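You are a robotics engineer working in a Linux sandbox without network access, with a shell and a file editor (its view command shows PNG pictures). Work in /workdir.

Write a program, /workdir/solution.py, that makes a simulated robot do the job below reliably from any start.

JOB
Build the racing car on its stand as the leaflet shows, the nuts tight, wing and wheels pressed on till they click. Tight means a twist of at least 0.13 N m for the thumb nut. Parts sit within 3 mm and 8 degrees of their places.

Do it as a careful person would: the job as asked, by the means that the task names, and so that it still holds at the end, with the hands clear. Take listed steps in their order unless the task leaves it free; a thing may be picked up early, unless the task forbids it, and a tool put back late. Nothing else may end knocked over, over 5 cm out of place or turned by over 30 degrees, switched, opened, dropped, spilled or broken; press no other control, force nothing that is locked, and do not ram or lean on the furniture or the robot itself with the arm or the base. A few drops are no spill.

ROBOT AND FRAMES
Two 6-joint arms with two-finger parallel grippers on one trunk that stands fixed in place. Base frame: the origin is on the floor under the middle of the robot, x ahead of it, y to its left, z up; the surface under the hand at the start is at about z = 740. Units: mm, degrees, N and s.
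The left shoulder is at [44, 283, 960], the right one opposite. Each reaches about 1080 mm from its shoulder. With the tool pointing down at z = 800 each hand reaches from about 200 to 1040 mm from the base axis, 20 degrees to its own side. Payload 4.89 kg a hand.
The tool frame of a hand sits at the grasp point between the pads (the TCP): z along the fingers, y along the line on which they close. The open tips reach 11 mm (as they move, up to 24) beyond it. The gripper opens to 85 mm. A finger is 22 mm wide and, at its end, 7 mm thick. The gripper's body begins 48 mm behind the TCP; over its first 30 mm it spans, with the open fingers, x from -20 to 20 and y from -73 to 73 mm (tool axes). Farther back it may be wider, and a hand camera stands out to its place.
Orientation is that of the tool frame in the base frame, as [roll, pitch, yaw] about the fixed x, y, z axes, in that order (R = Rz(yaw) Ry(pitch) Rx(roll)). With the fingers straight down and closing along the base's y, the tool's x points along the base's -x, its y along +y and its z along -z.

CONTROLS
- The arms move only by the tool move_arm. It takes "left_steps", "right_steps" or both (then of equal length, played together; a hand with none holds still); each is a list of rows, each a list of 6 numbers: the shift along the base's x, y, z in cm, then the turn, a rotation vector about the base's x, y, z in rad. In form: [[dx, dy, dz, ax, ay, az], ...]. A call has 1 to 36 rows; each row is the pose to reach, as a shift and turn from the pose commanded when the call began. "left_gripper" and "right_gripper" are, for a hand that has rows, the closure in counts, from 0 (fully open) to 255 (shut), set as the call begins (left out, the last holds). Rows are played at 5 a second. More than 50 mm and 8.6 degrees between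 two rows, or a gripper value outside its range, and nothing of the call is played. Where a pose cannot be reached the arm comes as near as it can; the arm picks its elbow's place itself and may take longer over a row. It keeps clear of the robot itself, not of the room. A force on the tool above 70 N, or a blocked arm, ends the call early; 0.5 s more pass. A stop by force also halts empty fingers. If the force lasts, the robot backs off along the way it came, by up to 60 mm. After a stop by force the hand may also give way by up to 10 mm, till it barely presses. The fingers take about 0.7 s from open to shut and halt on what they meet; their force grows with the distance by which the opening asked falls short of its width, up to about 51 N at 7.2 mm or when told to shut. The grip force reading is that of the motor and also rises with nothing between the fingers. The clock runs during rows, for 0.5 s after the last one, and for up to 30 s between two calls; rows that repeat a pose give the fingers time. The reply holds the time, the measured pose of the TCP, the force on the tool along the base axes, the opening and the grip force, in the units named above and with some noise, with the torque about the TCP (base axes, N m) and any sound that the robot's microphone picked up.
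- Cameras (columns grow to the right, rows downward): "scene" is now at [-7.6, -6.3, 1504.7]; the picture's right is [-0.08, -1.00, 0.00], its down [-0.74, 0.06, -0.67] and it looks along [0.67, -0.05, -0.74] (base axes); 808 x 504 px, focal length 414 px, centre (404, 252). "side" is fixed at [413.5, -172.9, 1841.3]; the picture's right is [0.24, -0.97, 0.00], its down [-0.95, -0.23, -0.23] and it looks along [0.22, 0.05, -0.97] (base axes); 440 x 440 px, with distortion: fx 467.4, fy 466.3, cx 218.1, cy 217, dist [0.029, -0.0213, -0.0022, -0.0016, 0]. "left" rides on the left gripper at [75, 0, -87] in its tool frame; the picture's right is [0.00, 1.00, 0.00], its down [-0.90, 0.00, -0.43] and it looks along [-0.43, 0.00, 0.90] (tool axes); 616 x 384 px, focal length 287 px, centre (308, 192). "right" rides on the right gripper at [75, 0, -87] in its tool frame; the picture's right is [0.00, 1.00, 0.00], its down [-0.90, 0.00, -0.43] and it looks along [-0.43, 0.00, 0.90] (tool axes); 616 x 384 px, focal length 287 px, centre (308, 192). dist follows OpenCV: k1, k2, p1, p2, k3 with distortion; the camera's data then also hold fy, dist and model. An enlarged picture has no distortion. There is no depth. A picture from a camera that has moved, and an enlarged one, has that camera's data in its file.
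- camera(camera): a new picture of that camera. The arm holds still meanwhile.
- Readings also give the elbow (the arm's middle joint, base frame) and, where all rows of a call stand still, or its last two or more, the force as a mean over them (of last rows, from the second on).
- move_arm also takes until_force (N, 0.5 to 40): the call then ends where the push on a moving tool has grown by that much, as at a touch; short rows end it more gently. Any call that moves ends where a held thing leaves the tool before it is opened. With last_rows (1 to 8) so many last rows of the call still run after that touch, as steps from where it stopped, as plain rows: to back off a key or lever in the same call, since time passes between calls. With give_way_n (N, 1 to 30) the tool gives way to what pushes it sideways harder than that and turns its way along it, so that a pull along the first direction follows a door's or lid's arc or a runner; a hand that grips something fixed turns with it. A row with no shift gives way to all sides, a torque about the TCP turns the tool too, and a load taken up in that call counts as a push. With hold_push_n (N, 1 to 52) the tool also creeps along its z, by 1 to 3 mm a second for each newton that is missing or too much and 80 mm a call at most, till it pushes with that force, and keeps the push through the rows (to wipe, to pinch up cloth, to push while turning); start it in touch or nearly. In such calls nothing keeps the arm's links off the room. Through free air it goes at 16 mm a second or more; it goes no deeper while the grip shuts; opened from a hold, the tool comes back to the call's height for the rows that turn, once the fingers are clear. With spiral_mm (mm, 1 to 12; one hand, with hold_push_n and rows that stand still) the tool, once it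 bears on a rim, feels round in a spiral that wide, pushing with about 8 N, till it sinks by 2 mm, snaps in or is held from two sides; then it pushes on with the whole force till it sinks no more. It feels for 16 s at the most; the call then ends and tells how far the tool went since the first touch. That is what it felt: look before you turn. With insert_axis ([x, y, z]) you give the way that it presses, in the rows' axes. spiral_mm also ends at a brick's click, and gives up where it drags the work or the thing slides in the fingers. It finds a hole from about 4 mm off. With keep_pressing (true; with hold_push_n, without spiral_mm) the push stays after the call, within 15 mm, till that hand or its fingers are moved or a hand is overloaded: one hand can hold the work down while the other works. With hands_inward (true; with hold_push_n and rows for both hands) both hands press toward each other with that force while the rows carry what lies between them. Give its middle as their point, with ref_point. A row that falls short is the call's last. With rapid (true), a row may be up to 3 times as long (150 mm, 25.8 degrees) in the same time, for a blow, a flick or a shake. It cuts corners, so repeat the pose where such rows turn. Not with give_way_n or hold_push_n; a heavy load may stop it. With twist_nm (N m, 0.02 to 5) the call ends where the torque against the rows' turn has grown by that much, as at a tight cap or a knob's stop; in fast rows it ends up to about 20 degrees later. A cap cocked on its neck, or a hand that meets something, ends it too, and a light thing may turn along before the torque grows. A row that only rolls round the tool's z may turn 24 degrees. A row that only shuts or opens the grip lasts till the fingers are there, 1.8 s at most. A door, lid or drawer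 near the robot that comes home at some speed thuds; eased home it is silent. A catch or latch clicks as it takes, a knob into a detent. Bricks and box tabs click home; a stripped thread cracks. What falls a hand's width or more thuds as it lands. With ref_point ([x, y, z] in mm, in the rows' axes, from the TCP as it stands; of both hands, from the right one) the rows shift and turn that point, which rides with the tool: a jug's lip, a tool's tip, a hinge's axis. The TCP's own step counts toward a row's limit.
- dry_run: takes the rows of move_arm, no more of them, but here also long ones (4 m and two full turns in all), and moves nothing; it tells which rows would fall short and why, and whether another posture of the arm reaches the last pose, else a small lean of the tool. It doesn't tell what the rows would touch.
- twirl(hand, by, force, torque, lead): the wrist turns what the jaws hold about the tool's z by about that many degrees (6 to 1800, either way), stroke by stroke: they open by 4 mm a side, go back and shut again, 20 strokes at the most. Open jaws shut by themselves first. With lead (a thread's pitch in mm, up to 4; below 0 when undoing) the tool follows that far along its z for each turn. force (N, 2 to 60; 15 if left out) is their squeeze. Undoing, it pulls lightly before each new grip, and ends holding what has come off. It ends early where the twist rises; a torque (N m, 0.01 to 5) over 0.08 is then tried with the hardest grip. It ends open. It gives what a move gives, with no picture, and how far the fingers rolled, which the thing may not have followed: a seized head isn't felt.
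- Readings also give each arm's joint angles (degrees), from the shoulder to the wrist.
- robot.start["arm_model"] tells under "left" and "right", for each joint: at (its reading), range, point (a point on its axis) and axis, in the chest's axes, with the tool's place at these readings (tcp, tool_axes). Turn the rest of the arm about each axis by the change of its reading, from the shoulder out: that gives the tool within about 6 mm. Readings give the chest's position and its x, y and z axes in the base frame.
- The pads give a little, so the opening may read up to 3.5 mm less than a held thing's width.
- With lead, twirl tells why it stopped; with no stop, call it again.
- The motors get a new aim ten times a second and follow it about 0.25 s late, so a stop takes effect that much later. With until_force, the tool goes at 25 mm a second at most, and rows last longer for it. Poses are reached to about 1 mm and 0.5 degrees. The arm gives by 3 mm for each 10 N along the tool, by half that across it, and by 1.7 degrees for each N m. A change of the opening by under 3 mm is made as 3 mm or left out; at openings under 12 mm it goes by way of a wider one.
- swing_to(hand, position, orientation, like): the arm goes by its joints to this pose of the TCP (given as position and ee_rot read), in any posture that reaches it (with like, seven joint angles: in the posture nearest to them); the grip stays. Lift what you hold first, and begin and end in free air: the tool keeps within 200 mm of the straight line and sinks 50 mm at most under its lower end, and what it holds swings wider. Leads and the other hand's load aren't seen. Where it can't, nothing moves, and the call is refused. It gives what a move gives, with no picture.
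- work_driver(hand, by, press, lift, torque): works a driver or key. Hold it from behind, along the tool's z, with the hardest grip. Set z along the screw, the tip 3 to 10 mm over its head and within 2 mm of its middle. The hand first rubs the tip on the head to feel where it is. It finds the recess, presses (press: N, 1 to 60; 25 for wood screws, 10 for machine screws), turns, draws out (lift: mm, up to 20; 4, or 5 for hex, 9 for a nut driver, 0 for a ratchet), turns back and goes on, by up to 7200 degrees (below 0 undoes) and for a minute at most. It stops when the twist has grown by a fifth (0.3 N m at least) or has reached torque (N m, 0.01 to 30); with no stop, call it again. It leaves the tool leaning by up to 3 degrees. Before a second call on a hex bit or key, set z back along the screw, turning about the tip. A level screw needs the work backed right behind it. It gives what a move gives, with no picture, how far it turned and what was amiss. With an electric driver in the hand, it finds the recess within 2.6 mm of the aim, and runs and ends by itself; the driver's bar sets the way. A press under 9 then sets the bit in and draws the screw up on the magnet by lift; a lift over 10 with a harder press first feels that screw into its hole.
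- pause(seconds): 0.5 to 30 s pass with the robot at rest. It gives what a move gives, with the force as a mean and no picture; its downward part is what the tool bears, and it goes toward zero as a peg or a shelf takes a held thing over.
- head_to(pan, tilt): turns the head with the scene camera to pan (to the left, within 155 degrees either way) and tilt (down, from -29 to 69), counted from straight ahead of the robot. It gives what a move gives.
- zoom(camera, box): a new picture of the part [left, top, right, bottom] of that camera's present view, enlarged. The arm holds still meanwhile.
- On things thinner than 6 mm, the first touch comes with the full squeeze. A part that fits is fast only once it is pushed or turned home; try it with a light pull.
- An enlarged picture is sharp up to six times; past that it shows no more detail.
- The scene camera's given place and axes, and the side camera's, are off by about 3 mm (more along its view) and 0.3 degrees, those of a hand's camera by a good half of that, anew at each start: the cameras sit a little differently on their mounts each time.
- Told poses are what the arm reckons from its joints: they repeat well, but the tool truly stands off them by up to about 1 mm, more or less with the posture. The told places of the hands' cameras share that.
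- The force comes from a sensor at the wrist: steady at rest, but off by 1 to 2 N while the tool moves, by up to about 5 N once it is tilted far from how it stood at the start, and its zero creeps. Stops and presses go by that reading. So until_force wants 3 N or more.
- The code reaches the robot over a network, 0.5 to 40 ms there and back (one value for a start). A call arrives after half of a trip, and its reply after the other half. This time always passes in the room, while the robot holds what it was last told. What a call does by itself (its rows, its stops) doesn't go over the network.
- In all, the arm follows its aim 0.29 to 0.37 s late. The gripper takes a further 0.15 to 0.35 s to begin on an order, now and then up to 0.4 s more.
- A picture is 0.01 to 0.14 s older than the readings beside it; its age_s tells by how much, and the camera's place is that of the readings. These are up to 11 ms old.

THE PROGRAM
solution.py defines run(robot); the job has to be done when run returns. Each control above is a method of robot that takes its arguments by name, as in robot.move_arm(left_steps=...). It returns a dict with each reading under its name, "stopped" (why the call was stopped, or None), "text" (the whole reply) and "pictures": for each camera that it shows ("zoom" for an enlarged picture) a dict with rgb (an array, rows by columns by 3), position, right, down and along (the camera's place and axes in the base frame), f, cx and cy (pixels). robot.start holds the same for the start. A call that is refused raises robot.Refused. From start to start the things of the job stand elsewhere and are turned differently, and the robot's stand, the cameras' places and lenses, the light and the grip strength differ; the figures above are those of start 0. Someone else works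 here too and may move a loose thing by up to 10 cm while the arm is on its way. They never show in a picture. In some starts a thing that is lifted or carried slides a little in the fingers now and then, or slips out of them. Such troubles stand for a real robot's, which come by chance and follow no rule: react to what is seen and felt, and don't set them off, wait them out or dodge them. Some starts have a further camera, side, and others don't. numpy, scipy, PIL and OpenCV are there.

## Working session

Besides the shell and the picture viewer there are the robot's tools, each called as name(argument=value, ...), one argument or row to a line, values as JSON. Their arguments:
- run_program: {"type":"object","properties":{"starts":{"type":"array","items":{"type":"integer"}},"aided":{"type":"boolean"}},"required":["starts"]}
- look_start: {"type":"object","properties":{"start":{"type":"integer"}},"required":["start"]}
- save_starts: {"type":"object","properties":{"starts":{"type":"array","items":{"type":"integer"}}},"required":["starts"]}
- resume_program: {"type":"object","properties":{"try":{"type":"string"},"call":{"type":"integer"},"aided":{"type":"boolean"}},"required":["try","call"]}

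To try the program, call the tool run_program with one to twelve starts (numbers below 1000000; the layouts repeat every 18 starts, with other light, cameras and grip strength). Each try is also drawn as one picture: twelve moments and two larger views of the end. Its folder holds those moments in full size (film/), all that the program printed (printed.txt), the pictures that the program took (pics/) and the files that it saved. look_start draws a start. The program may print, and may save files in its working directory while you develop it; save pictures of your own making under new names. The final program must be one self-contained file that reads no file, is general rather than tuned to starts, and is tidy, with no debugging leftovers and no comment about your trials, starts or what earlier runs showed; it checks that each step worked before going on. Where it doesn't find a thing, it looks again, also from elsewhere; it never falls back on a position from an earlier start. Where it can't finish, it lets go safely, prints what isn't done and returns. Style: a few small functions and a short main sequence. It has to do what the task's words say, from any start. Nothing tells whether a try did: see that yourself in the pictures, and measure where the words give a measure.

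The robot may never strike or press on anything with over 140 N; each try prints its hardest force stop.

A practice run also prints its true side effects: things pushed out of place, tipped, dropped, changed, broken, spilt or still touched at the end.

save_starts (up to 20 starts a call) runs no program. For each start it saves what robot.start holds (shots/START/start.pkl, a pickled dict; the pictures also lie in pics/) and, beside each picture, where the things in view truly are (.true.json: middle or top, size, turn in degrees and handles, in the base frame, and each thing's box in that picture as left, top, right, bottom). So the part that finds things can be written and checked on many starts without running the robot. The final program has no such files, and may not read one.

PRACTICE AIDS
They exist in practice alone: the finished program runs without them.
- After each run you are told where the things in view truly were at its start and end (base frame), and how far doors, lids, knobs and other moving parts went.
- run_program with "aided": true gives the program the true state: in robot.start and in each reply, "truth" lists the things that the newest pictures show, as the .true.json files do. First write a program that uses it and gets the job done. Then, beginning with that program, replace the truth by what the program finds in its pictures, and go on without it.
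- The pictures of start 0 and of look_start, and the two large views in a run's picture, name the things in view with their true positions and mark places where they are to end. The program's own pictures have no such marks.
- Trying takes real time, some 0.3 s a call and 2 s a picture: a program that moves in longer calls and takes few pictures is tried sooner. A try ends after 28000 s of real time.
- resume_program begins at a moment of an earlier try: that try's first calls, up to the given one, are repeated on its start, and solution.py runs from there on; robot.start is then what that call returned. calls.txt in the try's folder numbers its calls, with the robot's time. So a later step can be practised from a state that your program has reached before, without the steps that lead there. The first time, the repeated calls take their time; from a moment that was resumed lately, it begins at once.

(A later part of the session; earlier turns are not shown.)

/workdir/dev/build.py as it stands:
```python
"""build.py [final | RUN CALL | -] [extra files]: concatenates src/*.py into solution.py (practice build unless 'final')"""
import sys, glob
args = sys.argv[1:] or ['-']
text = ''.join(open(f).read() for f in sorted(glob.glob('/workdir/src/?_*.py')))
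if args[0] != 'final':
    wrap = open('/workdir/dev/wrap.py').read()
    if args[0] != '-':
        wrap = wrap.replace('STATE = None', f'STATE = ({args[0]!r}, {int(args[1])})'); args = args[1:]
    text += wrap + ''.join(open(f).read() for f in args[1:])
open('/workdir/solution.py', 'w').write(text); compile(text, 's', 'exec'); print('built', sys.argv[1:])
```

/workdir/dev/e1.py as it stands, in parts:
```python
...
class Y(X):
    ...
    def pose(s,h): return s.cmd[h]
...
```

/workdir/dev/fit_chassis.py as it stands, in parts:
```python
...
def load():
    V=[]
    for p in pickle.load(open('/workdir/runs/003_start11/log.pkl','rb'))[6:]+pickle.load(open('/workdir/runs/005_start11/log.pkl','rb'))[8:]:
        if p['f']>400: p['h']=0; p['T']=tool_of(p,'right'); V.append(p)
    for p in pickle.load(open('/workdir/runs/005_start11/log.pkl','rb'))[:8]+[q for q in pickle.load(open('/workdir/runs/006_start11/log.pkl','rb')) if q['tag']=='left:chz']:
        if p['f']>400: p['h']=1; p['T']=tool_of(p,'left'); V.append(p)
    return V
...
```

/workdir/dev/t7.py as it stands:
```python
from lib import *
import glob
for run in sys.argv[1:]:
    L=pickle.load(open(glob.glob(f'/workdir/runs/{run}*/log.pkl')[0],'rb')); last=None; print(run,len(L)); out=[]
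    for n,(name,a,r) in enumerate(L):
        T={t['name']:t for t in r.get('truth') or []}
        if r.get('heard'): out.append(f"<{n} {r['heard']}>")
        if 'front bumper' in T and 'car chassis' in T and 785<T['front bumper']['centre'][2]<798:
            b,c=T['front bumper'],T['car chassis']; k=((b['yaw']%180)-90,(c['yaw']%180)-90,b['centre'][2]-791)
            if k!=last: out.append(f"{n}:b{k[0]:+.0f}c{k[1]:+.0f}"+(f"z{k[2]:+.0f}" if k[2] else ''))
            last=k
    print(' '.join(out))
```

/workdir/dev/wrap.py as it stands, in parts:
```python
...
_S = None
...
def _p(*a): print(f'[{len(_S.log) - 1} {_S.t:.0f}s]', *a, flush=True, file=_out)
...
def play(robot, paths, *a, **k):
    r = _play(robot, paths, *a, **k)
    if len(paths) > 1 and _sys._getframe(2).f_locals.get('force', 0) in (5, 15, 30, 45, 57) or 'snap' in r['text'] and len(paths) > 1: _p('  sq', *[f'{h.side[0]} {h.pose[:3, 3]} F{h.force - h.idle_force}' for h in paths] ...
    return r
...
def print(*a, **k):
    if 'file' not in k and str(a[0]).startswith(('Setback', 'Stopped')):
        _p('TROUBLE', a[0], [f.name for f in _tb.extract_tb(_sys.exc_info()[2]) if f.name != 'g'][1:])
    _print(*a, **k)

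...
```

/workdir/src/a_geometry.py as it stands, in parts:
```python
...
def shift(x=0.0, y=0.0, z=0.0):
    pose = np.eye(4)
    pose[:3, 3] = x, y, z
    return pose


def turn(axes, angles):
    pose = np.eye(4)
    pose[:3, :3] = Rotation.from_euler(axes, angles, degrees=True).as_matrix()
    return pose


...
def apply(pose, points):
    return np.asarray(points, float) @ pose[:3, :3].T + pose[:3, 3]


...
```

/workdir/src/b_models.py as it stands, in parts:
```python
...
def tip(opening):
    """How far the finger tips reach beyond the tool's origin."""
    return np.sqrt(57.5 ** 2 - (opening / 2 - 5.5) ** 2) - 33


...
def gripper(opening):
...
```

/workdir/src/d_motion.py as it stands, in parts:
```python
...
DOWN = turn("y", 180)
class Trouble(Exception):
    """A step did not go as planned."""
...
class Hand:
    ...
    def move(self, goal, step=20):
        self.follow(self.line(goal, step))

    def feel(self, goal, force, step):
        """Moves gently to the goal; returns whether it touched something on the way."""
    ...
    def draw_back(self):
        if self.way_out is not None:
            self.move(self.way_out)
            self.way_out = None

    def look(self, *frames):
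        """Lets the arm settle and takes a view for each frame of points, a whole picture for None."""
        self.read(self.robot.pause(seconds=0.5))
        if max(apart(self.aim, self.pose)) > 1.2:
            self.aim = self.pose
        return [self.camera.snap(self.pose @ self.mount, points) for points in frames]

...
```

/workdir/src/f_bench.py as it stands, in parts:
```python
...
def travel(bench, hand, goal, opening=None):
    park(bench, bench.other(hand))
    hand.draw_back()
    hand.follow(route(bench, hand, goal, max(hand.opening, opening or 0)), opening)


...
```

```bash
cd /workdir && grep -h 'plan bumper\|picked bumper\|SEAT bumper' runs/0{16,17,21,22,23}_start9/log.txt runs/025_start2{1,5}/log.txt | cut -c1-200; grep -n 'bumper' runs/016_start9/log.txt | cut -c1-200 | head; cat dev/jumps.py
```

```text
[355 852s] plan bumper seat None 1.6s
[358 862s] plan bumper aside ('right', 0, 0, array([0., 0., 3.]), array([518.,  10., 740.,   0.])) 0.2s
[365 875s] picked bumper 20.1
[372 888s] plan bumper seat None 1.6s
[374 894s] plan bumper aside ('left', 0, 0, array([0., 0., 3.]), array([558., -90., 740., -90.])) 0.2s
[381 908s] picked bumper 20.1
[388 921s] plan bumper seat None 1.4s
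[390 927s] plan bumper aside ('right', 0, 0, array([0., 0., 3.]), array([518.,  10., 740.,   0.])) 0.2s
[397 940s] picked bumper 20.1
[404 953s] plan bumper seat None 1.4s
[406 959s] plan bumper aside ('left', 0, 0, array([0., 0., 3.]), array([558., -90., 740., -90.])) 0.2s
[413 973s] picked bumper 20.1
[420 986s] plan bumper seat None 1.4s
[422 992s] plan bumper aside ('right', 0, 0, array([0., 0., 3.]), array([518.,  10., 740.,   0.])) 0.2s
[429 1006s] picked bumper 20.1
[436 1018s] plan bumper seat None 1.4s
[438 1024s] plan bumper aside ('left', 0, 0, array([0., 0., 3.]), array([558., -90., 740., -90.])) 0.2s
[445 1038s] picked bumper 20.1
[452 1050s] plan bumper seat None 1.4s
[454 1057s] plan bumper aside ('right', 0, 0, array([0., 0., 3.]), array([518.,  10., 740.,   0.])) 0.2s
[461 1070s] picked bumper 20.1
[468 1083s] plan bumper seat None 1.4s
[470 1088s] plan bumper aside ('left', 0, 0, array([0., 0., 3.]), array([558., -90., 740., -90.])) 0.2s
[477 1102s] picked bumper 20.1
[484 1115s] plan bumper seat None 1.4s
[486 1121s] plan bumper aside ('right', 0, 0, array([0., 0., 3.]), array([518.,  10., 740.,   0.])) 0.2s
[493 1135s] picked bumper 20.1
[500 1147s] plan bumper seat None 1.4s
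[502 1153s] plan bumper aside ('left', 0, 0, array([0., 0., 3.]), array([558., -90., 740., -90.])) 0.2s
[509 1167s] picked bumper 20.1
[516 1180s] plan bumper seat None 1.5s
[518 1186s] plan bumper aside ('right', 0, 0, array([0., 0., 3.]), array([518.,  10., 740.,   0.])) 0.2s
[525 1199s] picked bumper 20.1
[532 1212s] plan bumper seat None 1.5s
[534 1218s] plan bumper aside ('left', 0, 0, array([0., 0., 3.]), array([558., -90., 740., -90.])) 0.2s
[541 1232s] picked bumper 20.1
[548 1245s] plan bumper seat None 1.4s
[550 1251s] plan bumper aside ('right', 0, 0, array([0., 0., 3.]), array([518.,  10., 740.,   0.])) 0.2s
[557 1264s] picked bumper 20.1
[564 1277s] plan bumper seat None 1.4s
[566 1283s] plan bumper aside ('left', 0, 0, array([0., 0., 3.]), array([558., -90., 740., -90.])) 0.2s
[573 1297s] picked bumper 20.1
[580 1309s] plan bumper seat None 1.4s
[582 1315s] plan bumper aside ('right', 0, 0, array([0., 0., 3.]), array([518.,  10., 740.,   0.])) 0.2s
[601 1348s] plan bumper seat None 1.4s
[603 1353s] plan bumper aside ('right', 0, 0, array([0., 0., 3.]), array([518.,  10., 740.,   0.])) 0.2s
[610 1367s] picked bumper 20.1
[617 1379s] plan bumper seat None 1.5s
[619 1385s] plan bumper aside ('left', 0, 0, array([0., 0., 3.]), array([558., -90., 740., -90.])) 0.2s
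[626 1399s] picked bumper 20.1
[633 1412s] plan bumper seat None 1.3s
[635 1418s] plan bumper aside ('right', 0, 0, array([0., 0., 3.]), array([518.,  10., 740.,   0.])) 0.2s
[642 1431s] picked bumper 20.1
[649 1444s] plan bumper seat None 1.4s
[651 1449s] plan bumper aside ('left', 0, 0, array([0., 0., 3.]), array([558., -90., 740., -90.])) 0.2s
[658 1463s] picked bumper 20.1
[355 852s] plan bumper seat ('right', 0, 0, array([ -0. , -43.5,   6. ]), array([587.,  10., 784.,  -0.])) 0.5s
[363 899s] picked bumper 20.1
[386 928s] SEAT bumper 0.08 [-0.54 -0.01  0.35 -0.05 -1.01 -2.52] true-est [-0.4  2.  69. ] yaw 87.0 tilt 17
[355 0s] plan bumper seat ('right', 0, 0, array([ -0. , -43.5,   9.5]), array([587.,  10., 784.,  -0.])) 0.6s
[363 870s] picked bumper 20.1
[377 888s] SEAT bumper 0.78 [ 0.05  0.33 -0.32 -0.11 -0.35  0.18] true-est [-0.9  0.4 -0.7] yaw 91.0 tilt 0
[355 0s] plan bumper seat ('right', 0, 0, array([ -0. , -43.5,   9.5]), array([587.,  10., 784.,  -0.])) 0.6s
[363 870s] picked bumper 20.1
[377 888s] SEAT bumper True 3 0.78 [ 0.3  0.3 -0.2 -0.1 -0.1 -0.7] true-est [-0.5  0.5 -0.5] yaw 89.0 tilt 0
[85 126s] plan bumper aside ('right', 0, 0, array([0., 0., 4.]), array([417., -19., 740.,   0.])) 0.5s
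[373 839s] plan bumper seat ('right', 0, 0, array([ -0. , -43.5,   9.5]), array([487., -40., 784.,   0.])) 0.2s
[381 856s] picked bumper 20.0
[404 881s] SEAT bumper True 3 0.73 [-0.1  0.2 -0.4 -0.1 -0.4  0.9] true-est [ 0.3 -1.  -1.2] yaw -89.0 tilt 0
[86 132s] plan bumper aside ('right', 15, 15, array([-0. , -1.6,  7.2]), array([ 467., -130.,  740.,   45.])) 2.0s
[391 895s] plan bumper seat None 1.5s
[394 905s] plan bumper aside ('right', 15, 15, array([-0. , -1.6,  7.2]), array([ 487., -150.,  740.,   45.])) 2.0s
[401 921s] picked bumper 20.1
[411 936s] plan bumper seat ('right', 0, 0, array([ -0. , -43.5,   9.5]), array([539., -90., 783.,   0.])) 0.2s
[418 949s] picked bumper 20.1
[429 965s] SEAT bumper True 3 0.74 [ 0.4  0.8 -0.4  0.  -0.2 -0.3] true-est [ 0.8 -0.1 -0.6] yaw 90.0 tilt 0
12:[37 50s] spot bumper [[579.0, -284.0, 740.0, 68.0]] 2.6s
14:[43 82s] confirm bumper right True 0.83 [ 578.  -286.4  740.    68.1] moved [2.  0.1] true-est [-1.   0.4 -0.2] yaw -22.0 tilt 0
148:[355 852s] plan bumper seat None 1.6s
149:[358 862s] plan bumper aside ('right', 0, 0, array([0., 0., 3.]), array([518.,  10., 740.,   0.])) 0.2s
150:[361 867s] last look bumper True 0.88 [0.2 0. ] true-est [-1.   0.2 -0.2] yaw -22.0 tilt 0
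151:[365 875s] picked bumper 20.1
154:[372 888s] plan bumper seat None 1.6s
155:[374 894s] plan bumper aside ('left', 0, 0, array([0., 0., 3.]), array([558., -90., 740., -90.])) 0.2s
156:[377 900s] last look bumper True 0.87 [0.1 0. ] true-est [-0.9  0.2 -0.2] yaw 90.0 tilt 0
157:[381 908s] picked bumper 20.1
"""jumps.py RUN..: things whose truth jumps while no hand is near"""
import pickle,numpy as np,sys,glob
for run in sys.argv[1:]:
  for f in sorted(glob.glob(f'/workdir/runs/{run}*/log.pkl')):
    L=pickle.load(open(f,'rb')); last={}; hands=None; print(f)
    for n,(name,a,r) in enumerate(L):
        prev=hands
        if r.get('left_position') is not None: hands=np.array([r['left_position'],r['right_position']])
        now={}
        for t in r.get('truth') or []: now.setdefault(t['name'],[]).append(np.array(t['centre']))
            if k in last and len(v)==len(last[k][0]) and prev is not None and last[k][1]==n-1:
                for c in v:
                    d=[np.linalg.norm(c-o) for o in last[k][0]]; o=last[k][0][int(np.argmin(d))]
                    if min(d)>3.5 and min(np.linalg.norm(prev-o,axis=1).min(),np.linalg.norm(hands-c,axis=1).min())>48 and 'wheel' not in k and 'nut' not in k and (o[2]<770 or 'bumper' in k) and 'aerial' not in k:
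                        print('  ',n,r.get('t'),k,o,'->',c,'hands',np.linalg.norm(prev-o,axis=1).round(),np.linalg.norm(hands-o,axis=1).round(),[x for x in a if 'steps' in x or 'grip' in x],r.get('heard') or '')
            last[k]=(v,n)
```

```bash
cd /workdir/dev; cat > t8.py <<'E'
import pickle,sys,glob
for spec in sys.argv[1:]:
    run,a,b=spec.split(':')
    L=pickle.load(open(glob.glob(f'/workdir/runs/{run}*/log.pkl')[0],'rb')); print(run,len(L))
    for n in range(int(a),min(int(b)+1,len(L))):
        name,_,r=L[n]
        if name in('zoom','camera'): continue
        T={t['name']:t for t in r.get('truth') or []}
        print(n,name[:5],r.get('t'),'L',r.get('left_position'),r.get('left_contact_force'),'R',r.get('right_position'),r.get('right_contact_force'),r.get('heard') or '',*[ (T[k]['centre'],T[k].get('yaw')) for k in ('front bumper','car chassis') if k in T])
E
python3 t8.py 023:507:513 | sed 's/\.0\b//g'; grep -h JUMP ../runs/03*/log.txt
```

```text
023 573
507 move_ 1094.2 L [618.9, 95.4, 811.3] [-1.2, 34.1, 0.8] R [620.6, -61, 808.1] [0.1, -31.4, 0.2] snap ([591, 8, 791], 90) ([716, 10, 810], -89)
508 move_ 1095.5 L [618.9, 95.4, 811.3] [-1.4, 34.5, 0.5] R [620.6, -61, 808.1] [2.3, -32.2, 1.5]  ([591, 8, 791], 90) ([716, 10, 810], -89)
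509 move_ 1096.8 L [619, 95.5, 811.3] [0.1, 28.4, -2.5] R [620.6, -61, 808] [0.4, -26.5, -0.8]  ([591, 8, 791], 90) ([716, 10, 811], -89)
510 move_ 1098.2 L [618.3, 95.7, 811.8] [0.2, 13.3, -3.5] R [620.1, -61, 808.7] [1.7, -14.1, -0.3]  ([594, 1, 795], 91) ([715, 10, 811], -89)
511 move_ 1099.5 L [618.3, 95.8, 811.6] [0.2, 7.7, -3.6] R [620.1, -61.1, 808.5] [0.6, -8, -0.2]  ([594, 1, 795], 91) ([715, 10, 811], -89)
512 move_ 1100.8 L [618.3, 95.9, 811.5] [0.6, 4.5, -3.5] R [620.1, -61.1, 808.5] [1, -4.8, 0.1]  ([594, 1, 795], 91) ([715, 10, 811], -89)
513 move_ 1102.1 L [618.3, 95.9, 811.6] [0.4, 4.4, -1.1] R [620.1, -61.1, 808.4] [1.2, -1.6, -0.3]  ([594, 1, 795], 91) ([715, 10, 811], -89)
[520 1110s] JUMP [594.0, 2.0, 796.0] [715.0, 10.0, 811.0]
```

```bash
cd /workdir/dev; python3 t8.py 016_start9:582:598 | sed 's/\.0\b//g' | cut -c1-220; python3 jumps.py 013 014 015 016 025 | cut -c1-240 | head -40
```

```text
016_start9 667
583 move_ 1319.6 L [399.6, 520.7, 1099.5] [0.4, 0.1, -1.2] R [556.7, -89.6, 822.2] [0.9, 0, 0.4]  ([557, -90, 748], 180) ([711, 10, 810], -90)
584 pause 1320.6 L [399.6, 520.8, 1099.5] [0.6, 0.2, -0.9] R [556.7, -89.7, 822.3] [1.1, -0.1, 0.9]  ([557, -90, 748], 180) ([711, 10, 810], -90)
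586 move_ 1321.8 L [399.7, 520.6, 1099.5] [0.3, 0.2, -0.9] R [557.8, -91.2, 822.6] [0.5, 0.2, 0.4]  ([557, -90, 748], 180) ([711, 10, 810], -90)
587 move_ 1325.3 L [399.7, 520.6, 1099.5] [0.5, 0.5, -1.4] R [557.7, -91, 767.1] [0.7, -0.1, 0.4]  ([537, -147, 748], -179) ([711, 10, 810], -90)
588 move_ 1327.4 L [399.7, 520.6, 1099.5] [0.6, 0.2, -1.4] R [557.6, -91, 767.1] [0.4, -0.1, 0.3]  ([537, -147, 748], -179) ([711, 10, 810], -90)
589 move_ 1329.7 L [399.7, 520.6, 1099.5] [0.2, 0.2, -1.1] R [557.6, -91.1, 767.1] [0.5, -0.1, 0.6]  ([537, -147, 748], -179) ([711, 10, 810], -90)
590 move_ 1331.2 L [399.7, 520.6, 1099.5] [0.4, 0.5, -1] R [557.8, -91.1, 821.8] [-0.2, -0.2, -0.5]  ([537, -147, 748], -179) ([711, 10, 810], -90)
591 move_ 1333.2 L [399.7, 520.5, 1099.5] [0.2, 0.5, -0.9] R [519.4, -91.2, 872.6] [0.6, -0.1, 0.3]  ([537, -147, 748], -179) ([711, 10, 810], -90)
592 pause 1334.2 L [399.7, 520.5, 1099.5] [0.4, 0.8, -1] R [519.5, -91.2, 872.5] [0.9, 0, 0]  ([537, -147, 748], -179) ([711, 10, 810], -90)
594 move_ 1337.9 L [399.7, 520.6, 1099.5] [-0.4, 0.3, -1.2] R [400.1, -520.4, 1099.7] [0.6, 0.5, 0.4]  ([537, -147, 748], -179)
/workdir/runs/013_start3/log.pkl
   200 302.9 steering servo [ 524. -124.  750.] -> [ 528. -127.  748.] hands [743. 130.] [743. 543.] ['right_steps'] 
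/workdir/runs/014_start3/log.pkl
/workdir/runs/014_start9/log.pkl
/workdir/runs/015_start3/log.pkl
/workdir/runs/015_start9/log.pkl
/workdir/runs/016_start3/log.pkl
/workdir/runs/016_start9/log.pkl
   587 1325.3 front bumper [557. -90. 748.] -> [ 537. -147.  748.] hands [722.  75.] [722.  19.] ['right_steps'] 
/workdir/runs/025_start18/log.pkl
   41 76.7 propeller duct [ 645. -492.  754.] -> [ 765. -492.  754.] hands [1097.  246.] [1097.  236.] ['right_steps', 'right_gripper'] 
/workdir/runs/025_start21/log.pkl
   381 856.4 front bumper [ 676. -146.  749.] -> [ 675. -146.  804.] hands [802.  49.] [802.  91.] ['right_steps'] 
   382 859.5 front bumper [ 675. -146.  804.] -> [487. -42. 827.] hands [779.  49.] [779. 204.] ['right_steps'] 
   386 862.1 front bumper [487. -42. 827.] -> [487. -42. 818.] hands [631.  49.] [631.  44.] ['right_steps'] 
   390 867.0 front bumper [487. -41. 818.] -> [487. -41. 814.] hands [634.  49.] [634.  47.] ['right_steps'] 
   391 868.4 front bumper [487. -41. 814.] -> [487. -41. 823.] hands [636.  49.] [636.  54.] ['right_steps'] 
   395 871.0 front bumper [487. -41. 823.] -> [486. -41. 818.] hands [632.  49.] [632.  46.] ['right_steps'] 
   399 876.9 front bumper [486. -41. 818.] -> [486. -41. 810.] hands [634.  48.] [634.  45.] ['right_steps'] 
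   400 878.9 front bumper [486. -41. 810.] -> [488. -41. 807.] hands [637.  49.] [637.  49.] ['right_steps', 'right_gripper'] 
   401 880.4 front bumper [488. -41. 807.] -> [486. -40. 791.] hands [639.  50.] [639.  93.] ['right_steps'] 
   549 1091.7 front bumper [483. -41. 792.] -> [483. -44. 795.] hands [96. 75.] [95. 75.] ['right_steps', 'left_steps'] 
   550 1092.9 front bumper [483. -44. 795.] -> [486. -48. 796.] hands [97. 72.] [98. 71.] ['right_steps', 'left_steps'] 
   611 1183.9 front bumper [486. -47. 796.] -> [492. -46. 796.] hands [650. 122.] [650. 128.] ['right_steps'] 
/workdir/runs/025_start25/log.pkl
   418 948.9 front bumper [ 487. -150.  749.] -> [ 487. -150.  804.] hands [762.  50.] [762.  91.] ['right_steps'] 
   419 954.5 front bumper [ 487. -150.  804.] -> [539. -91. 826.] hands [738.  50.] [738.  73.] ['right_steps'] 
   423 957.3 front bumper [539. -91. 826.] -> [539. -92. 818.] hands [684.  50.] [684.  47.] ['right_steps'] 
   424 960.0 front bumper [539. -92. 818.] -> [538. -92. 808.] hands [688.  50.] [688.  45.] ['right_steps'] 
   425 962.1 front bumper [538. -92. 808.] -> [542. -91. 791.] hands [692.  50.] [692.  50.] ['right_steps', 'right_gripper'] 
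/workdir/runs/025_start31/log.pkl
   128 213.6 propeller duct [ 595. -458.  754.] -> [ 595. -342.  754.] hands [1055.  403.] [1055.  257.] ['right_steps', 'right_gripper'] 
```

```bash
cd /workdir
cat > dev/xc.py <<'E'

def tr(): return ' '.join(f"{t['name'][-7:]}{np.array(t['centre']).astype(int)}{t.get('yaw'):.0f}" for t in _S.log[-1][2].get('truth') or [] if t['name'] in ('front bumper', 'car chassis'))
def note(hand, tag):
    _S._on = _S._on or 1
    _p(tag, hand.pose[:3, 3], 'F', hand.force, tr())
    if _S._on == 2:
        for _ in range(2): hand.look(); _p(' after', hand.pose[:3, 3], 'F', hand.force, tr())
        _sys.exit()
def poke(bench, hand, spot, way, tag, steps=(1, 2, 3.5, 1.5, -1, 2, 4, 0), opening=0, back=6):
    """spot: tool pose in the car's frame at touch; way in the car's frame"""
    way = bench.car.pose[:3, :3] @ way
    near = shift(*-back * way) @ bench.car.pose @ spot
    travel(bench, hand, shift(z=50) @ near, opening); hand.way_out = hand.aim
    hand.feel(near, 5, 4); hand.look(); hand.feel(shift(*(back - .5) * way) @ near, 3, 1); t = hand.aim
    _S._on = _S._on or 1; F = []
    for u in steps:
        play(bench.robot, {hand: [shift(*way * u) @ t] * 4}); hand.look(); F.append(round(-hand.force @ way))
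        if _S._on == 2: break
    note(hand, f'{tag} {F}')
    hand.move(shift(*-5 * way) @ t); hand.draw_back()
def side_spot(x, y, z=56):
    s = np.sign(y); return shift(x, y, z) @ turn("zx", (-90 * s, -15 * s)) @ DOWN @ shift(11, 0, 5 - tip(0))
E
cat > dev/x5.py <<'E'
def fit(bench, kind, seat):
    left, right = bench.hands
    poke(bench, left, side_spot(-100, 78), (0, -1, 0), 'air', steps=(1, 2, 3.5, 1.5, -1, 2, 4, 0))
    poke(bench, right, side_spot(100, -80.7), (0, 1, 0), 'rear right wheel')
    poke(bench, left, side_spot(-100, 71.3), (0, -1, 0), 'axle')
    _sys.exit()
E
python3 dev/build.py 023_start9 472 dev/xc.py dev/x5.py
```

```text
built ['023_start9', '472', 'dev/xc.py', 'dev/x5.py']
```

resume_program(
  try="023_start9",
  call=472,
  aided=true,
)

```text
start 9: the program ran to its end; ended at 1218 s after 116 calls; force stops 0; side effects: none; picture: runs/041_start9/film.png
truly, at the start (base frame, mm): car battery middle [634.0, 350.0, 751.0], turned -84.0 degrees; finned controller middle [666.0, -203.0, 751.0], turned 9.0 degrees; small receiver middle [722.0, -176.0, 749.0], turned -61.0 degrees; steering servo middle [559.0, -96.0, 757.0], turned 177.0 degrees; car motor middle [570.0, -3.0, 753.0], turned -84.0 degrees; battery strap middle [775.0, 267.0, 747.0], turned -154.0 degrees; front bumper middle [577.0, -286.0, 748.0], turned -22.0 degrees; aerial tube middle [699.0, -279.0, 808.0], turned -77.0 degrees; racing wheel middle [586.0, 262.0, 776.0], turned -1.0 degrees; racing wheel middle [586.0, 194.0, 776.0], turned 180.0 degrees; racing wheel middle [670.0, 261.0, 776.0], turned -1.0 degrees; racing wheel middle [670.0, 193.0, 776.0], turned 180.0 degrees; thumb nut middle [649.0, -76.0, 746.0], turned -154.0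 degrees; thumb nut middle [845.0, -260.0, 746.0], turned -74.0 degrees; rear wing middle [767.0, -83.0, 750.0], turned -24.0 degrees; wheel board middle [627.0, 228.0, 746.0], turned -91.0 degrees
truly, at the end (base frame, mm): car battery middle [703.0, 32.0, 795.0], turned -86.0 degrees; finned controller middle [748.0, -14.0, 797.0], turned 94.0 degrees; small receiver middle [708.0, -17.0, 795.0], turned -86.0 degrees; steering servo middle [662.0, -20.0, 802.0], turned -86.0 degrees; car motor middle [788.0, 13.0, 799.0], turned -86.0 degrees; battery strap middle [702.0, 32.0, 813.0], turned -86.0 degrees; front bumper middle [591.0, -1.0, 793.0], turned 95.0 degrees; aerial tube middle [790.0, -20.0, 846.0], turned -54.0 degrees; racing wheel middle [813.0, 84.0, 795.0], turned 44.0 degrees; racing wheel middle [586.0, 194.0, 776.0], turned 179.0 degrees; racing wheel middle [671.0, 261.0, 776.0], turned -1.0 degrees; racing wheel middle [823.0, -53.0, 800.0], turned -141.0 degrees; thumb nut middle [644.0, 28.0, 816.0], turned -78.0 degrees; thumb nut middle [762.0, 36.0, 816.0], turned -55.0 degrees; rear wing middle [848.0, 19.0, 841.0], turned -86.0 degrees; car chassis middle [715.0, 9.0, 812.0], turned -86.0 degrees
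truly, parts that move: brown mailer right front ear turns from 90 (shut) to 0 (open) degrees: -0 at the start, -0 to -0 on the way, -0 at the end
Setback: the right arm met something.
```

```bash
cd /workdir && cut -c1-200 runs/041_start9/log.txt | tail -40
```

```text
[477 1047s]   feel False goal-pose [-0.43  0.03  0.68] F [-0.2  1.5 -1. ]
[493 1067s] air [2, 1, 1, 1, 1, 1, 1, 1] [618.7 103.  811.3] F [ 0.49  0.7  -0.61]  bumper[591   8 791]90 chassis[715  10 810]-89
[500 1084s]   feel True goal-pose [-0.55  1.65 -0.34] F [ 2.5 -1.5  0.8]
[516 1104s] rear right wheel [3, 5, 12, 15, 10, 12, 20, 19] [821.  -86.3 812. ] F [  5.53 -19.15   3.63]  bumper[591   8 791]90 chassis[715  10 810]-89
[517 1105s] TROUBLE Setback: the right arm met something. ['fit', 'poke', 'move', 'follow']
[524 1121s]   feel False goal-pose [0.17 0.33 0.58] F [ 0.1  1.2 -0.7]
[540 1142s] air [1, 1, 1, 1, 1, 1, 1, 1] [617.8 102.9 811.4] F [ 0.34  0.68 -1.25]  bumper[590   1 793]94 chassis[715   9 812]-86
[547 1158s]   feel False goal-pose [-0.15  0.65 -0.44] F [ 2.3 -0.4  0.9]
[563 1178s] rear right wheel [0, 0, 4, 3, 0, 0, 4, 0] [819.8 -84.1 811.2] F [ 2.46 -0.3   0.9 ]  bumper[591  -1 793]95 chassis[715   9 812]-86
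[570 1195s]   feel False goal-pose [0.06 0.33 0.47] F [ 0.6  0.9 -1.2]
[586 1215s] axle [1, 1, 1, 1, 1, 1, 1, 1] [618.2  96.4 811.5] F [ 0.    1.17 -1.7 ]  bumper[591  -1 793]95 chassis[715   9 812]-86
[588 1218s] exit 
[588 1218s] END real 273 cpu 1
```

```bash
cd /workdir && cat > dev/x5.py <<'E'
def fit(bench, kind, seat):
    left, right = bench.hands
    st = (.5, 1, 1.5, .5, -1, 1, 1.5, 0)
    poke(bench, left, side_spot(-62, 46.4, 46), (0, -1, 0), 'deck', st)
    poke(bench, left, side_spot(-100, 56.4, 66.5), (0, -1, 0), 'hub', st)
    poke(bench, left, side_spot(-100, 71.3), (0, -1, 0), 'axle', st)
    _sys.exit()
E
python3 dev/build.py 023_start9 472 dev/xc.py dev/x5.py; cd dev; python3 t7.py 023 025_start21 025_start25 039
```

```text
built ['023_start9', '472', 'dev/xc.py', 'dev/x5.py']
023 573
<343 snap> 373:b-1c+0 393:b+0c+0z+1 394:b+0c+0 397:b-1c+0 <410 snap> 416:b-1c+0z+1 418:b+0c+0 421:b+0c+1 442:b+0c+0 446:b+0c+1 <457 snap> <507 snap> 510:b+1c+1z+4 516:b+1c+1z+3 <553 snap> 557:b+1c+1z+4 560:b+1c+1z+3
025_start21 619
<359 snap> 401:b+1c+0 427:b-1c+0 431:b-2c+0 432:b-2c-1 434:b-2c+0 435:b-2c-1 <437 snap> 443:b-2c+0z+1 444:b-2c-1z+1 445:b-2c-1 469:b-2c+0 478:b-1c+0 479:b-2c+0 481:b-1c+0 491:b-1c+0z+1 492:b-1c+0 <494 snap> 497:b-1c+0z+1 498:b-1c+0 <545 snap> 547:b-1c+0z+1 549:b+0c+0z+4 550:b+0c+0z+5 576:b+1c+1z+5 582:b+0c+0z+5 <590 snap>
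025_start25 728
<377 snap> 425:b+0c+1 445:b+1c+1 450:b+0c+1 451:b+1c+1 458:b+1c+0 <459 snap> 460:b+0c+0 491:b-1c-1 604:b+0c+0 <614 snap> 645:b+0c+0z+1 650:b+0c+0 <660 snap> 662:b+0c+0z+1 663:b+0c+0 664:b+0c+0z+1 666:b+0c+0 <708 snap> 711:b+0c+0z+1 714:b+0c+0 715:b+0c+0z+1 717:b+0c+0
039 595
<343 snap> 373:b-1c+0 393:b+0c+0z+1 394:b+0c+0 397:b-1c+0 <410 snap> 416:b-1c+0z+1 418:b+0c+0 421:b+0c+1 442:b+0c+0 446:b+0c+1 <457 snap> 489:b-1c+0 498:b-1c-1 502:b-1c+0 510:b+0c+0 <516 snap> 519:b+0c+0z+1 520:b+1c+1z+5 521:b+0c+0z+5 522:b+1c+1z+5 524:b+1c+1z+4 <564 snap> 587:b+0c+0z+4
```

resume_program(
  try="023_start9",
  call=472,
  aided=true,
)

```text
start 9: the program ran to its end; ended at 1133 s after 69 calls; force stops 0; side effects: none; picture: runs/042_start9/film.png
truly, at the start (base frame, mm): car battery middle [634.0, 350.0, 751.0], turned -84.0 degrees; finned controller middle [666.0, -203.0, 751.0], turned 9.0 degrees; small receiver middle [722.0, -176.0, 749.0], turned -61.0 degrees; steering servo middle [559.0, -96.0, 757.0], turned 177.0 degrees; car motor middle [570.0, -3.0, 753.0], turned -84.0 degrees; battery strap middle [775.0, 267.0, 747.0], turned -154.0 degrees; front bumper middle [577.0, -286.0, 748.0], turned -22.0 degrees; aerial tube middle [699.0, -279.0, 808.0], turned -77.0 degrees; racing wheel middle [586.0, 262.0, 776.0], turned -1.0 degrees; racing wheel middle [586.0, 194.0, 776.0], turned 180.0 degrees; racing wheel middle [670.0, 261.0, 776.0], turned -1.0 degrees; racing wheel middle [670.0, 193.0, 776.0], turned 180.0 degrees; thumb nut middle [649.0, -76.0, 746.0], turned -154.0 degrees; thumb nut middle [845.0, -260.0, 746.0], turned -74.0 degrees; rear wing middle [767.0, -83.0, 750.0], turned -24.0 degrees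; wheel board middle [627.0, 228.0, 746.0], turned -91.0 degrees
truly, at the end (base frame, mm): car battery middle [705.0, 34.0, 794.0], turned -89.0 degrees; finned controller middle [747.0, -15.0, 794.0], turned 91.0 degrees; small receiver middle [707.0, -15.0, 792.0], turned -89.0 degrees; steering servo middle [660.0, -16.0, 800.0], turned -89.0 degrees; car motor middle [789.0, 11.0, 798.0], turned -90.0 degrees; battery strap middle [704.0, 34.0, 812.0], turned -89.0 degrees; front bumper middle [591.0, 9.0, 791.0], turned 91.0 degrees; aerial tube middle [789.0, -26.0, 843.0], turned -59.0 degrees; racing wheel middle [818.0, 80.0, 796.0], turned 1.0 degrees; racing wheel middle [586.0, 194.0, 776.0], turned 179.0 degrees; racing wheel middle [671.0, 261.0, 776.0], turned -1.0 degrees; racing wheel middle [820.0, -57.0, 796.0], turned -179.0 degrees; thumb nut middle [646.0, 33.0, 815.0], turned -82.0 degrees; thumb nut middle [764.0, 35.0, 815.0], turned -58.0 degrees; rear wing middle [849.0, 12.0, 840.0], turned -89.0 degrees; car chassis middle [716.0, 10.0, 810.0], turned -89.0 degrees
```

```bash
cd /workdir && cut -c1-200 $(ls -d runs/* | tail -1)/log.txt | tail -20
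```

```text
[477 1048s]   feel False goal-pose [-0.72  0.03  0.74] F [ 0.1  1.4 -0.6]
[493 1068s] deck [4, 4, 7, 10, 5, 7, 10, 10] [656.1  71.9 802.1] F [-4.09 10.31  0.13]  bumper[591   9 791]90 chassis[715  10 810]-89
[500 1079s]   feel False goal-pose [-0.04 -0.78 -0.44] F [ 0.6  1.  -1.2]
[516 1099s] hub [1, 1, 4, 1, 1, 1, 1, 0] [618.6  81.1 822.8] F [0.66 0.5  0.71]  bumper[591   9 791]91 chassis[715  10 810]-89
[522 1109s]   feel False goal-pose [-0.04 -0.07  0.57] F [ 0.   3.4 -1.5]
[538 1129s] axle [4, 5, 8, 8, 5, 10, 10, 11] [618.1  96.2 811.7] F [-0.64 10.63 -1.26]  bumper[591   8 792]91 chassis[716  10 811]-89
[541 1133s] exit 
[541 1133s] END real 240 cpu 1
```

```bash
cd /workdir/dev; python3 - <<'E'
import pickle,glob
for run,a,b in (('040',479,485),('023',506,512),('039',517,523),('025_start21',546,552)):
    L=pickle.load(open(glob.glob(f'/workdir/runs/{run}*/log.pkl')[0],'rb')); print(run)
    for n in range(a,b):
        r=L[n][2]; T={t['name']:t for t in r.get('truth') or []}
        print(n,*[f"{k[-6:]}{[int(x) for x in T[k]['centre']]}{T[k]['yaw']:.0f}/{T[k]['tilt']}{[int(x) for x in T[k]['foot_top_z']] if k in('front bumper','car chassis') else ''}".replace(' ','') for k in ('front bumper','car chassis','aerial tube','car motor','steering servo') if k in T],r.get('left_contact_force',''),r.get('right_contact_force',''))
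E
```

```text
040
479 bumper[591,8,791]90/0[783,800] hassis[715,10,810]-89/0[780,841] ltube[788,-26,843]-59/0 motor[789,11,798]-90/1 servo[660,-16,800]-89/0  
480 bumper[591,8,791]90/0[783,800] hassis[715,10,810]-89/0[780,841] ltube[789,-26,843]-59/0 motor[789,11,798]-90/1 servo[660,-16,800]-89/0 [-0.4, 4.3, -0.3] [0.6, 0.1, -0.1]
481 bumper[591,12,796]90/0[787,804] hassis[715,10,811]-90/0[780,841] ltube[788,-27,843]-59/0 motor[789,10,798]-90/1 servo[660,-16,800]-90/0 [1.1, 7.1, 0.1] [0.6, 0.0, -0.2]
482 bumper[591,13,796]90/1[787,805] hassis[715,10,811]-90/0[780,841] ltube[788,-27,843]-59/0 motor[788,10,798]-90/1 servo[660,-16,800]-90/0  
483 bumper[593,14,801]91/1[792,811] hassis[714,10,811]-89/0[780,841] ltube[787,-27,843]-58/1 motor[787,11,798]-90/1 servo[659,-16,800]-89/0 [-1.1, 10.4, -0.9] [0.7, 0.1, 0.1]
484 bumper[593,14,801]91/1[792,811] hassis[714,10,811]-89/0[780,841] ltube[787,-26,843]-58/0 motor[787,11,798]-90/1 servo[659,-16,800]-89/0 [-0.9, 11.1, -0.7] [0.6, -0.2, 0.0]
023
506 bumper[591,8,791]90/0[783,800] hassis[716,10,810]-89/0[780,841] ltube[789,-26,843]-59/0 motor[789,11,798]-90/1 servo[660,-16,800]-89/0 [-0.8, 30.9, 0.3] [-0.3, -29.6, 1.8]
507 bumper[591,8,791]90/0[783,800] hassis[716,10,810]-89/0[780,841] ltube[789,-26,843]-59/0 motor[789,11,798]-90/1 servo[660,-16,800]-89/0 [-1.2, 34.1, 0.8] [0.1, -31.4, 0.2]
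508 bumper[591,8,791]90/0[783,800] hassis[716,10,810]-89/0[780,841] ltube[789,-26,843]-59/0 motor[789,11,798]-90/1 servo[660,-16,800]-89/0 [-1.4, 34.5, 0.5] [2.3, -32.2, 1.5]
509 bumper[591,8,791]90/0[783,800] hassis[716,10,811]-89/0[780,841] ltube[789,-26,843]-59/0 motor[789,11,798]-90/1 servo[660,-16,800]-89/0 [0.1, 28.4, -2.5] [0.4, -26.5, -0.8]
510 bumper[594,1,795]91/0[787,804] hassis[715,10,811]-89/0[780,842] ltube[788,-26,843]-59/0 motor[788,11,798]-90/1 servo[660,-16,800]-89/0 [0.2, 13.3, -3.5] [1.7, -14.1, -0.3]
511 bumper[594,1,795]91/0[786,804] hassis[715,10,811]-89/0[780,842] ltube[788,-26,843]-59/0 motor[788,11,798]-90/1 servo[660,-16,800]-89/0 [0.2, 7.7, -3.6] [0.6, -8.0, -0.2]
039
517 bumper[592,9,791]90/0[783,800] hassis[716,10,811]-90/0[780,841] ltube[789,-27,843]-60/0 motor[789,10,798]-90/1 servo[660,-16,800]-90/0 [-1.0, 34.2, 0.4] [0.0, -33.4, 0.4]
518 bumper[592,9,791]90/0[783,800] hassis[716,10,811]-90/0[780,841] ltube[789,-27,843]-60/0 motor[789,10,798]-90/1 servo[661,-16,800]-90/0 [0.5, 28.4, -2.2] [0.4, -27.2, -0.3]
519 bumper[591,9,792]90/0[784,801] hassis[715,10,811]-90/0[780,842] ltube[788,-27,843]-60/0 motor[789,10,798]-90/1 servo[660,-16,800]-90/0 [0.4, 13.9, -3.7] [1.4, -13.7, -0.1]
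520 bumper[594,2,796]91/0[788,805] hassis[715,10,811]-89/0[780,842] ltube[788,-26,843]-59/0 motor[788,11,798]-90/1 servo[659,-16,801]-90/0 [-1.3, 9.2, -1.2] [1.0, -8.0, -1.2]
521 bumper[594,3,796]90/0[787,805] hassis[715,10,811]-90/0[780,842] ltube[788,-26,843]-59/0 motor[788,11,798]-90/1 servo[659,-16,801]-90/0 [0.5, 5.2, -1.2] [0.9, -4.6, 0.1]
522 bumper[593,2,796]91/0[787,805] hassis[715,10,811]-89/0[780,842] ltube[788,-26,843]-59/0 motor[788,11,798]-90/1 servo[659,-16,801]-89/0 [-0.3, 2.4, -1.3] [1.1, -1.2, -2.0]
025_start21
546 bumper[484,-40,791]-91/0[783,800] hassis[609,-40,811]-90/0[780,841] ltube[681,-78,843]-101/0 motor[682,-41,797]91/1 servo[553,-65,800]-90/0 [-2.4, 37.5, 2.3] [-0.2, -35.4, 0.6]
547 bumper[484,-40,792]-91/0[783,800] hassis[609,-40,811]-90/0[780,841] ltube[681,-78,843]-101/0 motor[682,-41,797]91/1 servo[553,-65,800]-90/0 [0.3, 28.6, -0.9] [-1.9, -28.2, -1.9]
548 bumper[483,-41,792]-91/0[784,801] hassis[608,-40,811]-90/0[780,842] ltube[681,-78,843]-101/0 motor[682,-40,797]91/1 servo[552,-65,801]-90/0 [1.2, 13.1, -2.9] [-1.5, -12.5, -0.2]
549 bumper[483,-44,795]-90/0[787,804] hassis[608,-40,811]-90/0[780,842] ltube[681,-77,843]-100/0 motor[681,-40,797]91/1 servo[552,-65,801]-90/0 [0.4, 5.1, -1.2] [-1.3, -6.5, -1.5]
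550 bumper[486,-48,796]-90/0[788,805] hassis[607,-40,811]-90/0[780,841] ltube[680,-77,843]-100/0 motor[681,-40,797]91/1 servo[552,-65,800]-90/0 [0.2, 3.8, 0.7] [-0.5, -2.7, -0.7]
551 bumper[486,-48,796]-90/0[788,805] hassis[607,-40,811]-90/0[780,842] ltube[680,-77,843]-100/0 motor[681,-40,797]91/1 servo[552,-65,800]-90/0 [0.5, 3.4, 0.6] [-0.5, -2.9, -0.5]
```

```bash
cd /workdir
cat > dev/x6.py <<'E'
_brace = brace
def brace(bench, helper, kind, seat):
    side = helper.sign
    spot = shift(-14, 24, 79.5) @ turn("zx", (-90 * side, -22 * side)) @ DOWN @ shift(-10, 0, -tip(0))
    way = (bench.car.pose @ spot)[:3, 2]
    near = shift(*-6 * way) @ bench.car.pose @ spot
    travel(bench, helper, shift(z=40) @ near, 0)
    helper.way_out = helper.aim
    if helper.feel(near, 5, 4):
        raise Trouble(f"the {helper.side} hand met something beside the car")
    helper.look()
    helper.idle_force = helper.force
    helper.feel(shift(*7.5 * way) @ near, 3, 1)
    return way
_pw = push_with
def push_with(bench, ways, force):
    _pw(bench, ways, force); _S._on = _S._on or 1
    _p('  pw', force, *[f'{h.side[0]} {h.pose[:3, 3]} F{(h.force - h.idle_force).round(0)}' for h in ways], tr())
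E
python3 dev/build.py 023_start9 472 dev/xc.py dev/x6.py; cd dev; OMP_NUM_THREADS=1 python3 - <<'E'
from lib import *
for side in (1,-1):
    spot = shift(-14, 24, 79.5) @ turn("zx", (-90 * side, -22 * side)) @ DOWN @ shift(-10, 0, -tip(0))
    c=apply(spot,gripper(0).corners); print(side,spot[:3,2],spot[:3,0],c[np.argsort(c[:,2])[:4]])
E
```

```text
built ['023_start9', '472', 'dev/xc.py', 'dev/x6.py']
1 [ 0.   -0.37 -0.93] [-0.    0.93 -0.37] [[-14.    24.93  79.13]
 [ -6.5   24.93  79.13]
 [-21.5   24.93  79.13]
 [-14.    24.93  79.13]]
-1 [ 0.    0.37 -0.93] [-0.   -0.93 -0.37] [[-14.    23.07  79.13]
 [-21.5   23.07  79.13]
 [ -6.5   23.07  79.13]
 [-14.    23.07  79.13]]
```

resume_program(
  try="023_start9",
  call=472,
  aided=true,
)

```text
start 9: the program ran to its end; ended at 1613 s after 364 calls; force stops 0; side effects: none; picture: runs/043_start9/film.png
truly, at the start (base frame, mm): car battery middle [634.0, 350.0, 751.0], turned -84.0 degrees; finned controller middle [666.0, -203.0, 751.0], turned 9.0 degrees; small receiver middle [722.0, -176.0, 749.0], turned -61.0 degrees; steering servo middle [559.0, -96.0, 757.0], turned 177.0 degrees; car motor middle [570.0, -3.0, 753.0], turned -84.0 degrees; battery strap middle [775.0, 267.0, 747.0], turned -154.0 degrees; front bumper middle [577.0, -286.0, 748.0], turned -22.0 degrees; aerial tube middle [699.0, -279.0, 808.0], turned -77.0 degrees; racing wheel middle [586.0, 262.0, 776.0], turned -1.0 degrees; racing wheel middle [586.0, 194.0, 776.0], turned 180.0 degrees; racing wheel middle [670.0, 261.0, 776.0], turned -1.0 degrees; racing wheel middle [670.0, 193.0, 776.0], turned 180.0 degrees; thumb nut middle [649.0, -76.0, 746.0], turned -154.0 degrees; thumb nut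 middle [845.0, -260.0, 746.0], turned -74.0 degrees; rear wing middle [767.0, -83.0, 750.0], turned -24.0 degrees; wheel board middle [627.0, 228.0, 746.0], turned -91.0 degrees
truly, at the end (base frame, mm): car battery middle [702.0, 34.0, 794.0], turned -89.0 degrees; finned controller middle [745.0, -15.0, 794.0], turned 91.0 degrees; small receiver middle [704.0, -15.0, 792.0], turned -89.0 degrees; steering servo middle [657.0, -16.0, 800.0], turned -89.0 degrees; car motor middle [786.0, 11.0, 798.0], turned -90.0 degrees; battery strap middle [701.0, 34.0, 812.0], turned -89.0 degrees; front bumper middle [589.0, 8.0, 791.0], turned 91.0 degrees; aerial tube middle [786.0, -26.0, 843.0], turned -59.0 degrees; racing wheel middle [815.0, 80.0, 796.0], turned 1.0 degrees; racing wheel middle [617.0, -60.0, 796.0], turned -179.0 degrees; racing wheel middle [517.0, 11.0, 768.0], turned 180.0 degrees; racing wheel middle [817.0, -57.0, 796.0], turned -179.0 degrees; thumb nut middle [643.0, 33.0, 815.0], turned -82.0 degrees; thumb nut middle [761.0, 35.0, 815.0], turned -58.0 degrees; rear wing middle [846.0, 12.0, 840.0], turned -89.0 degrees; brown mailer right front ear middle [548.0, 649.0, 741.0], turned to -0.0 degrees (shut 90.0, open 0.0)
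truly, parts that move: brown mailer right front ear turns from 90 (shut) to 0 (open) degrees: -0 at the start, -0 to -0 on the way, -0 at the end
Setback: the right arm finds no free way.
Setback: the right arm finds no free way.
Setback: the right arm finds no free way.
Setback: the right arm finds no free way.
Setback: the right arm finds no free way.
Setback: the right arm finds no free way.
Setback: the right arm finds no free way.
Setback: the right arm finds no free way.
Stopped because the right arm finds no free way. Not done: wheel.
```

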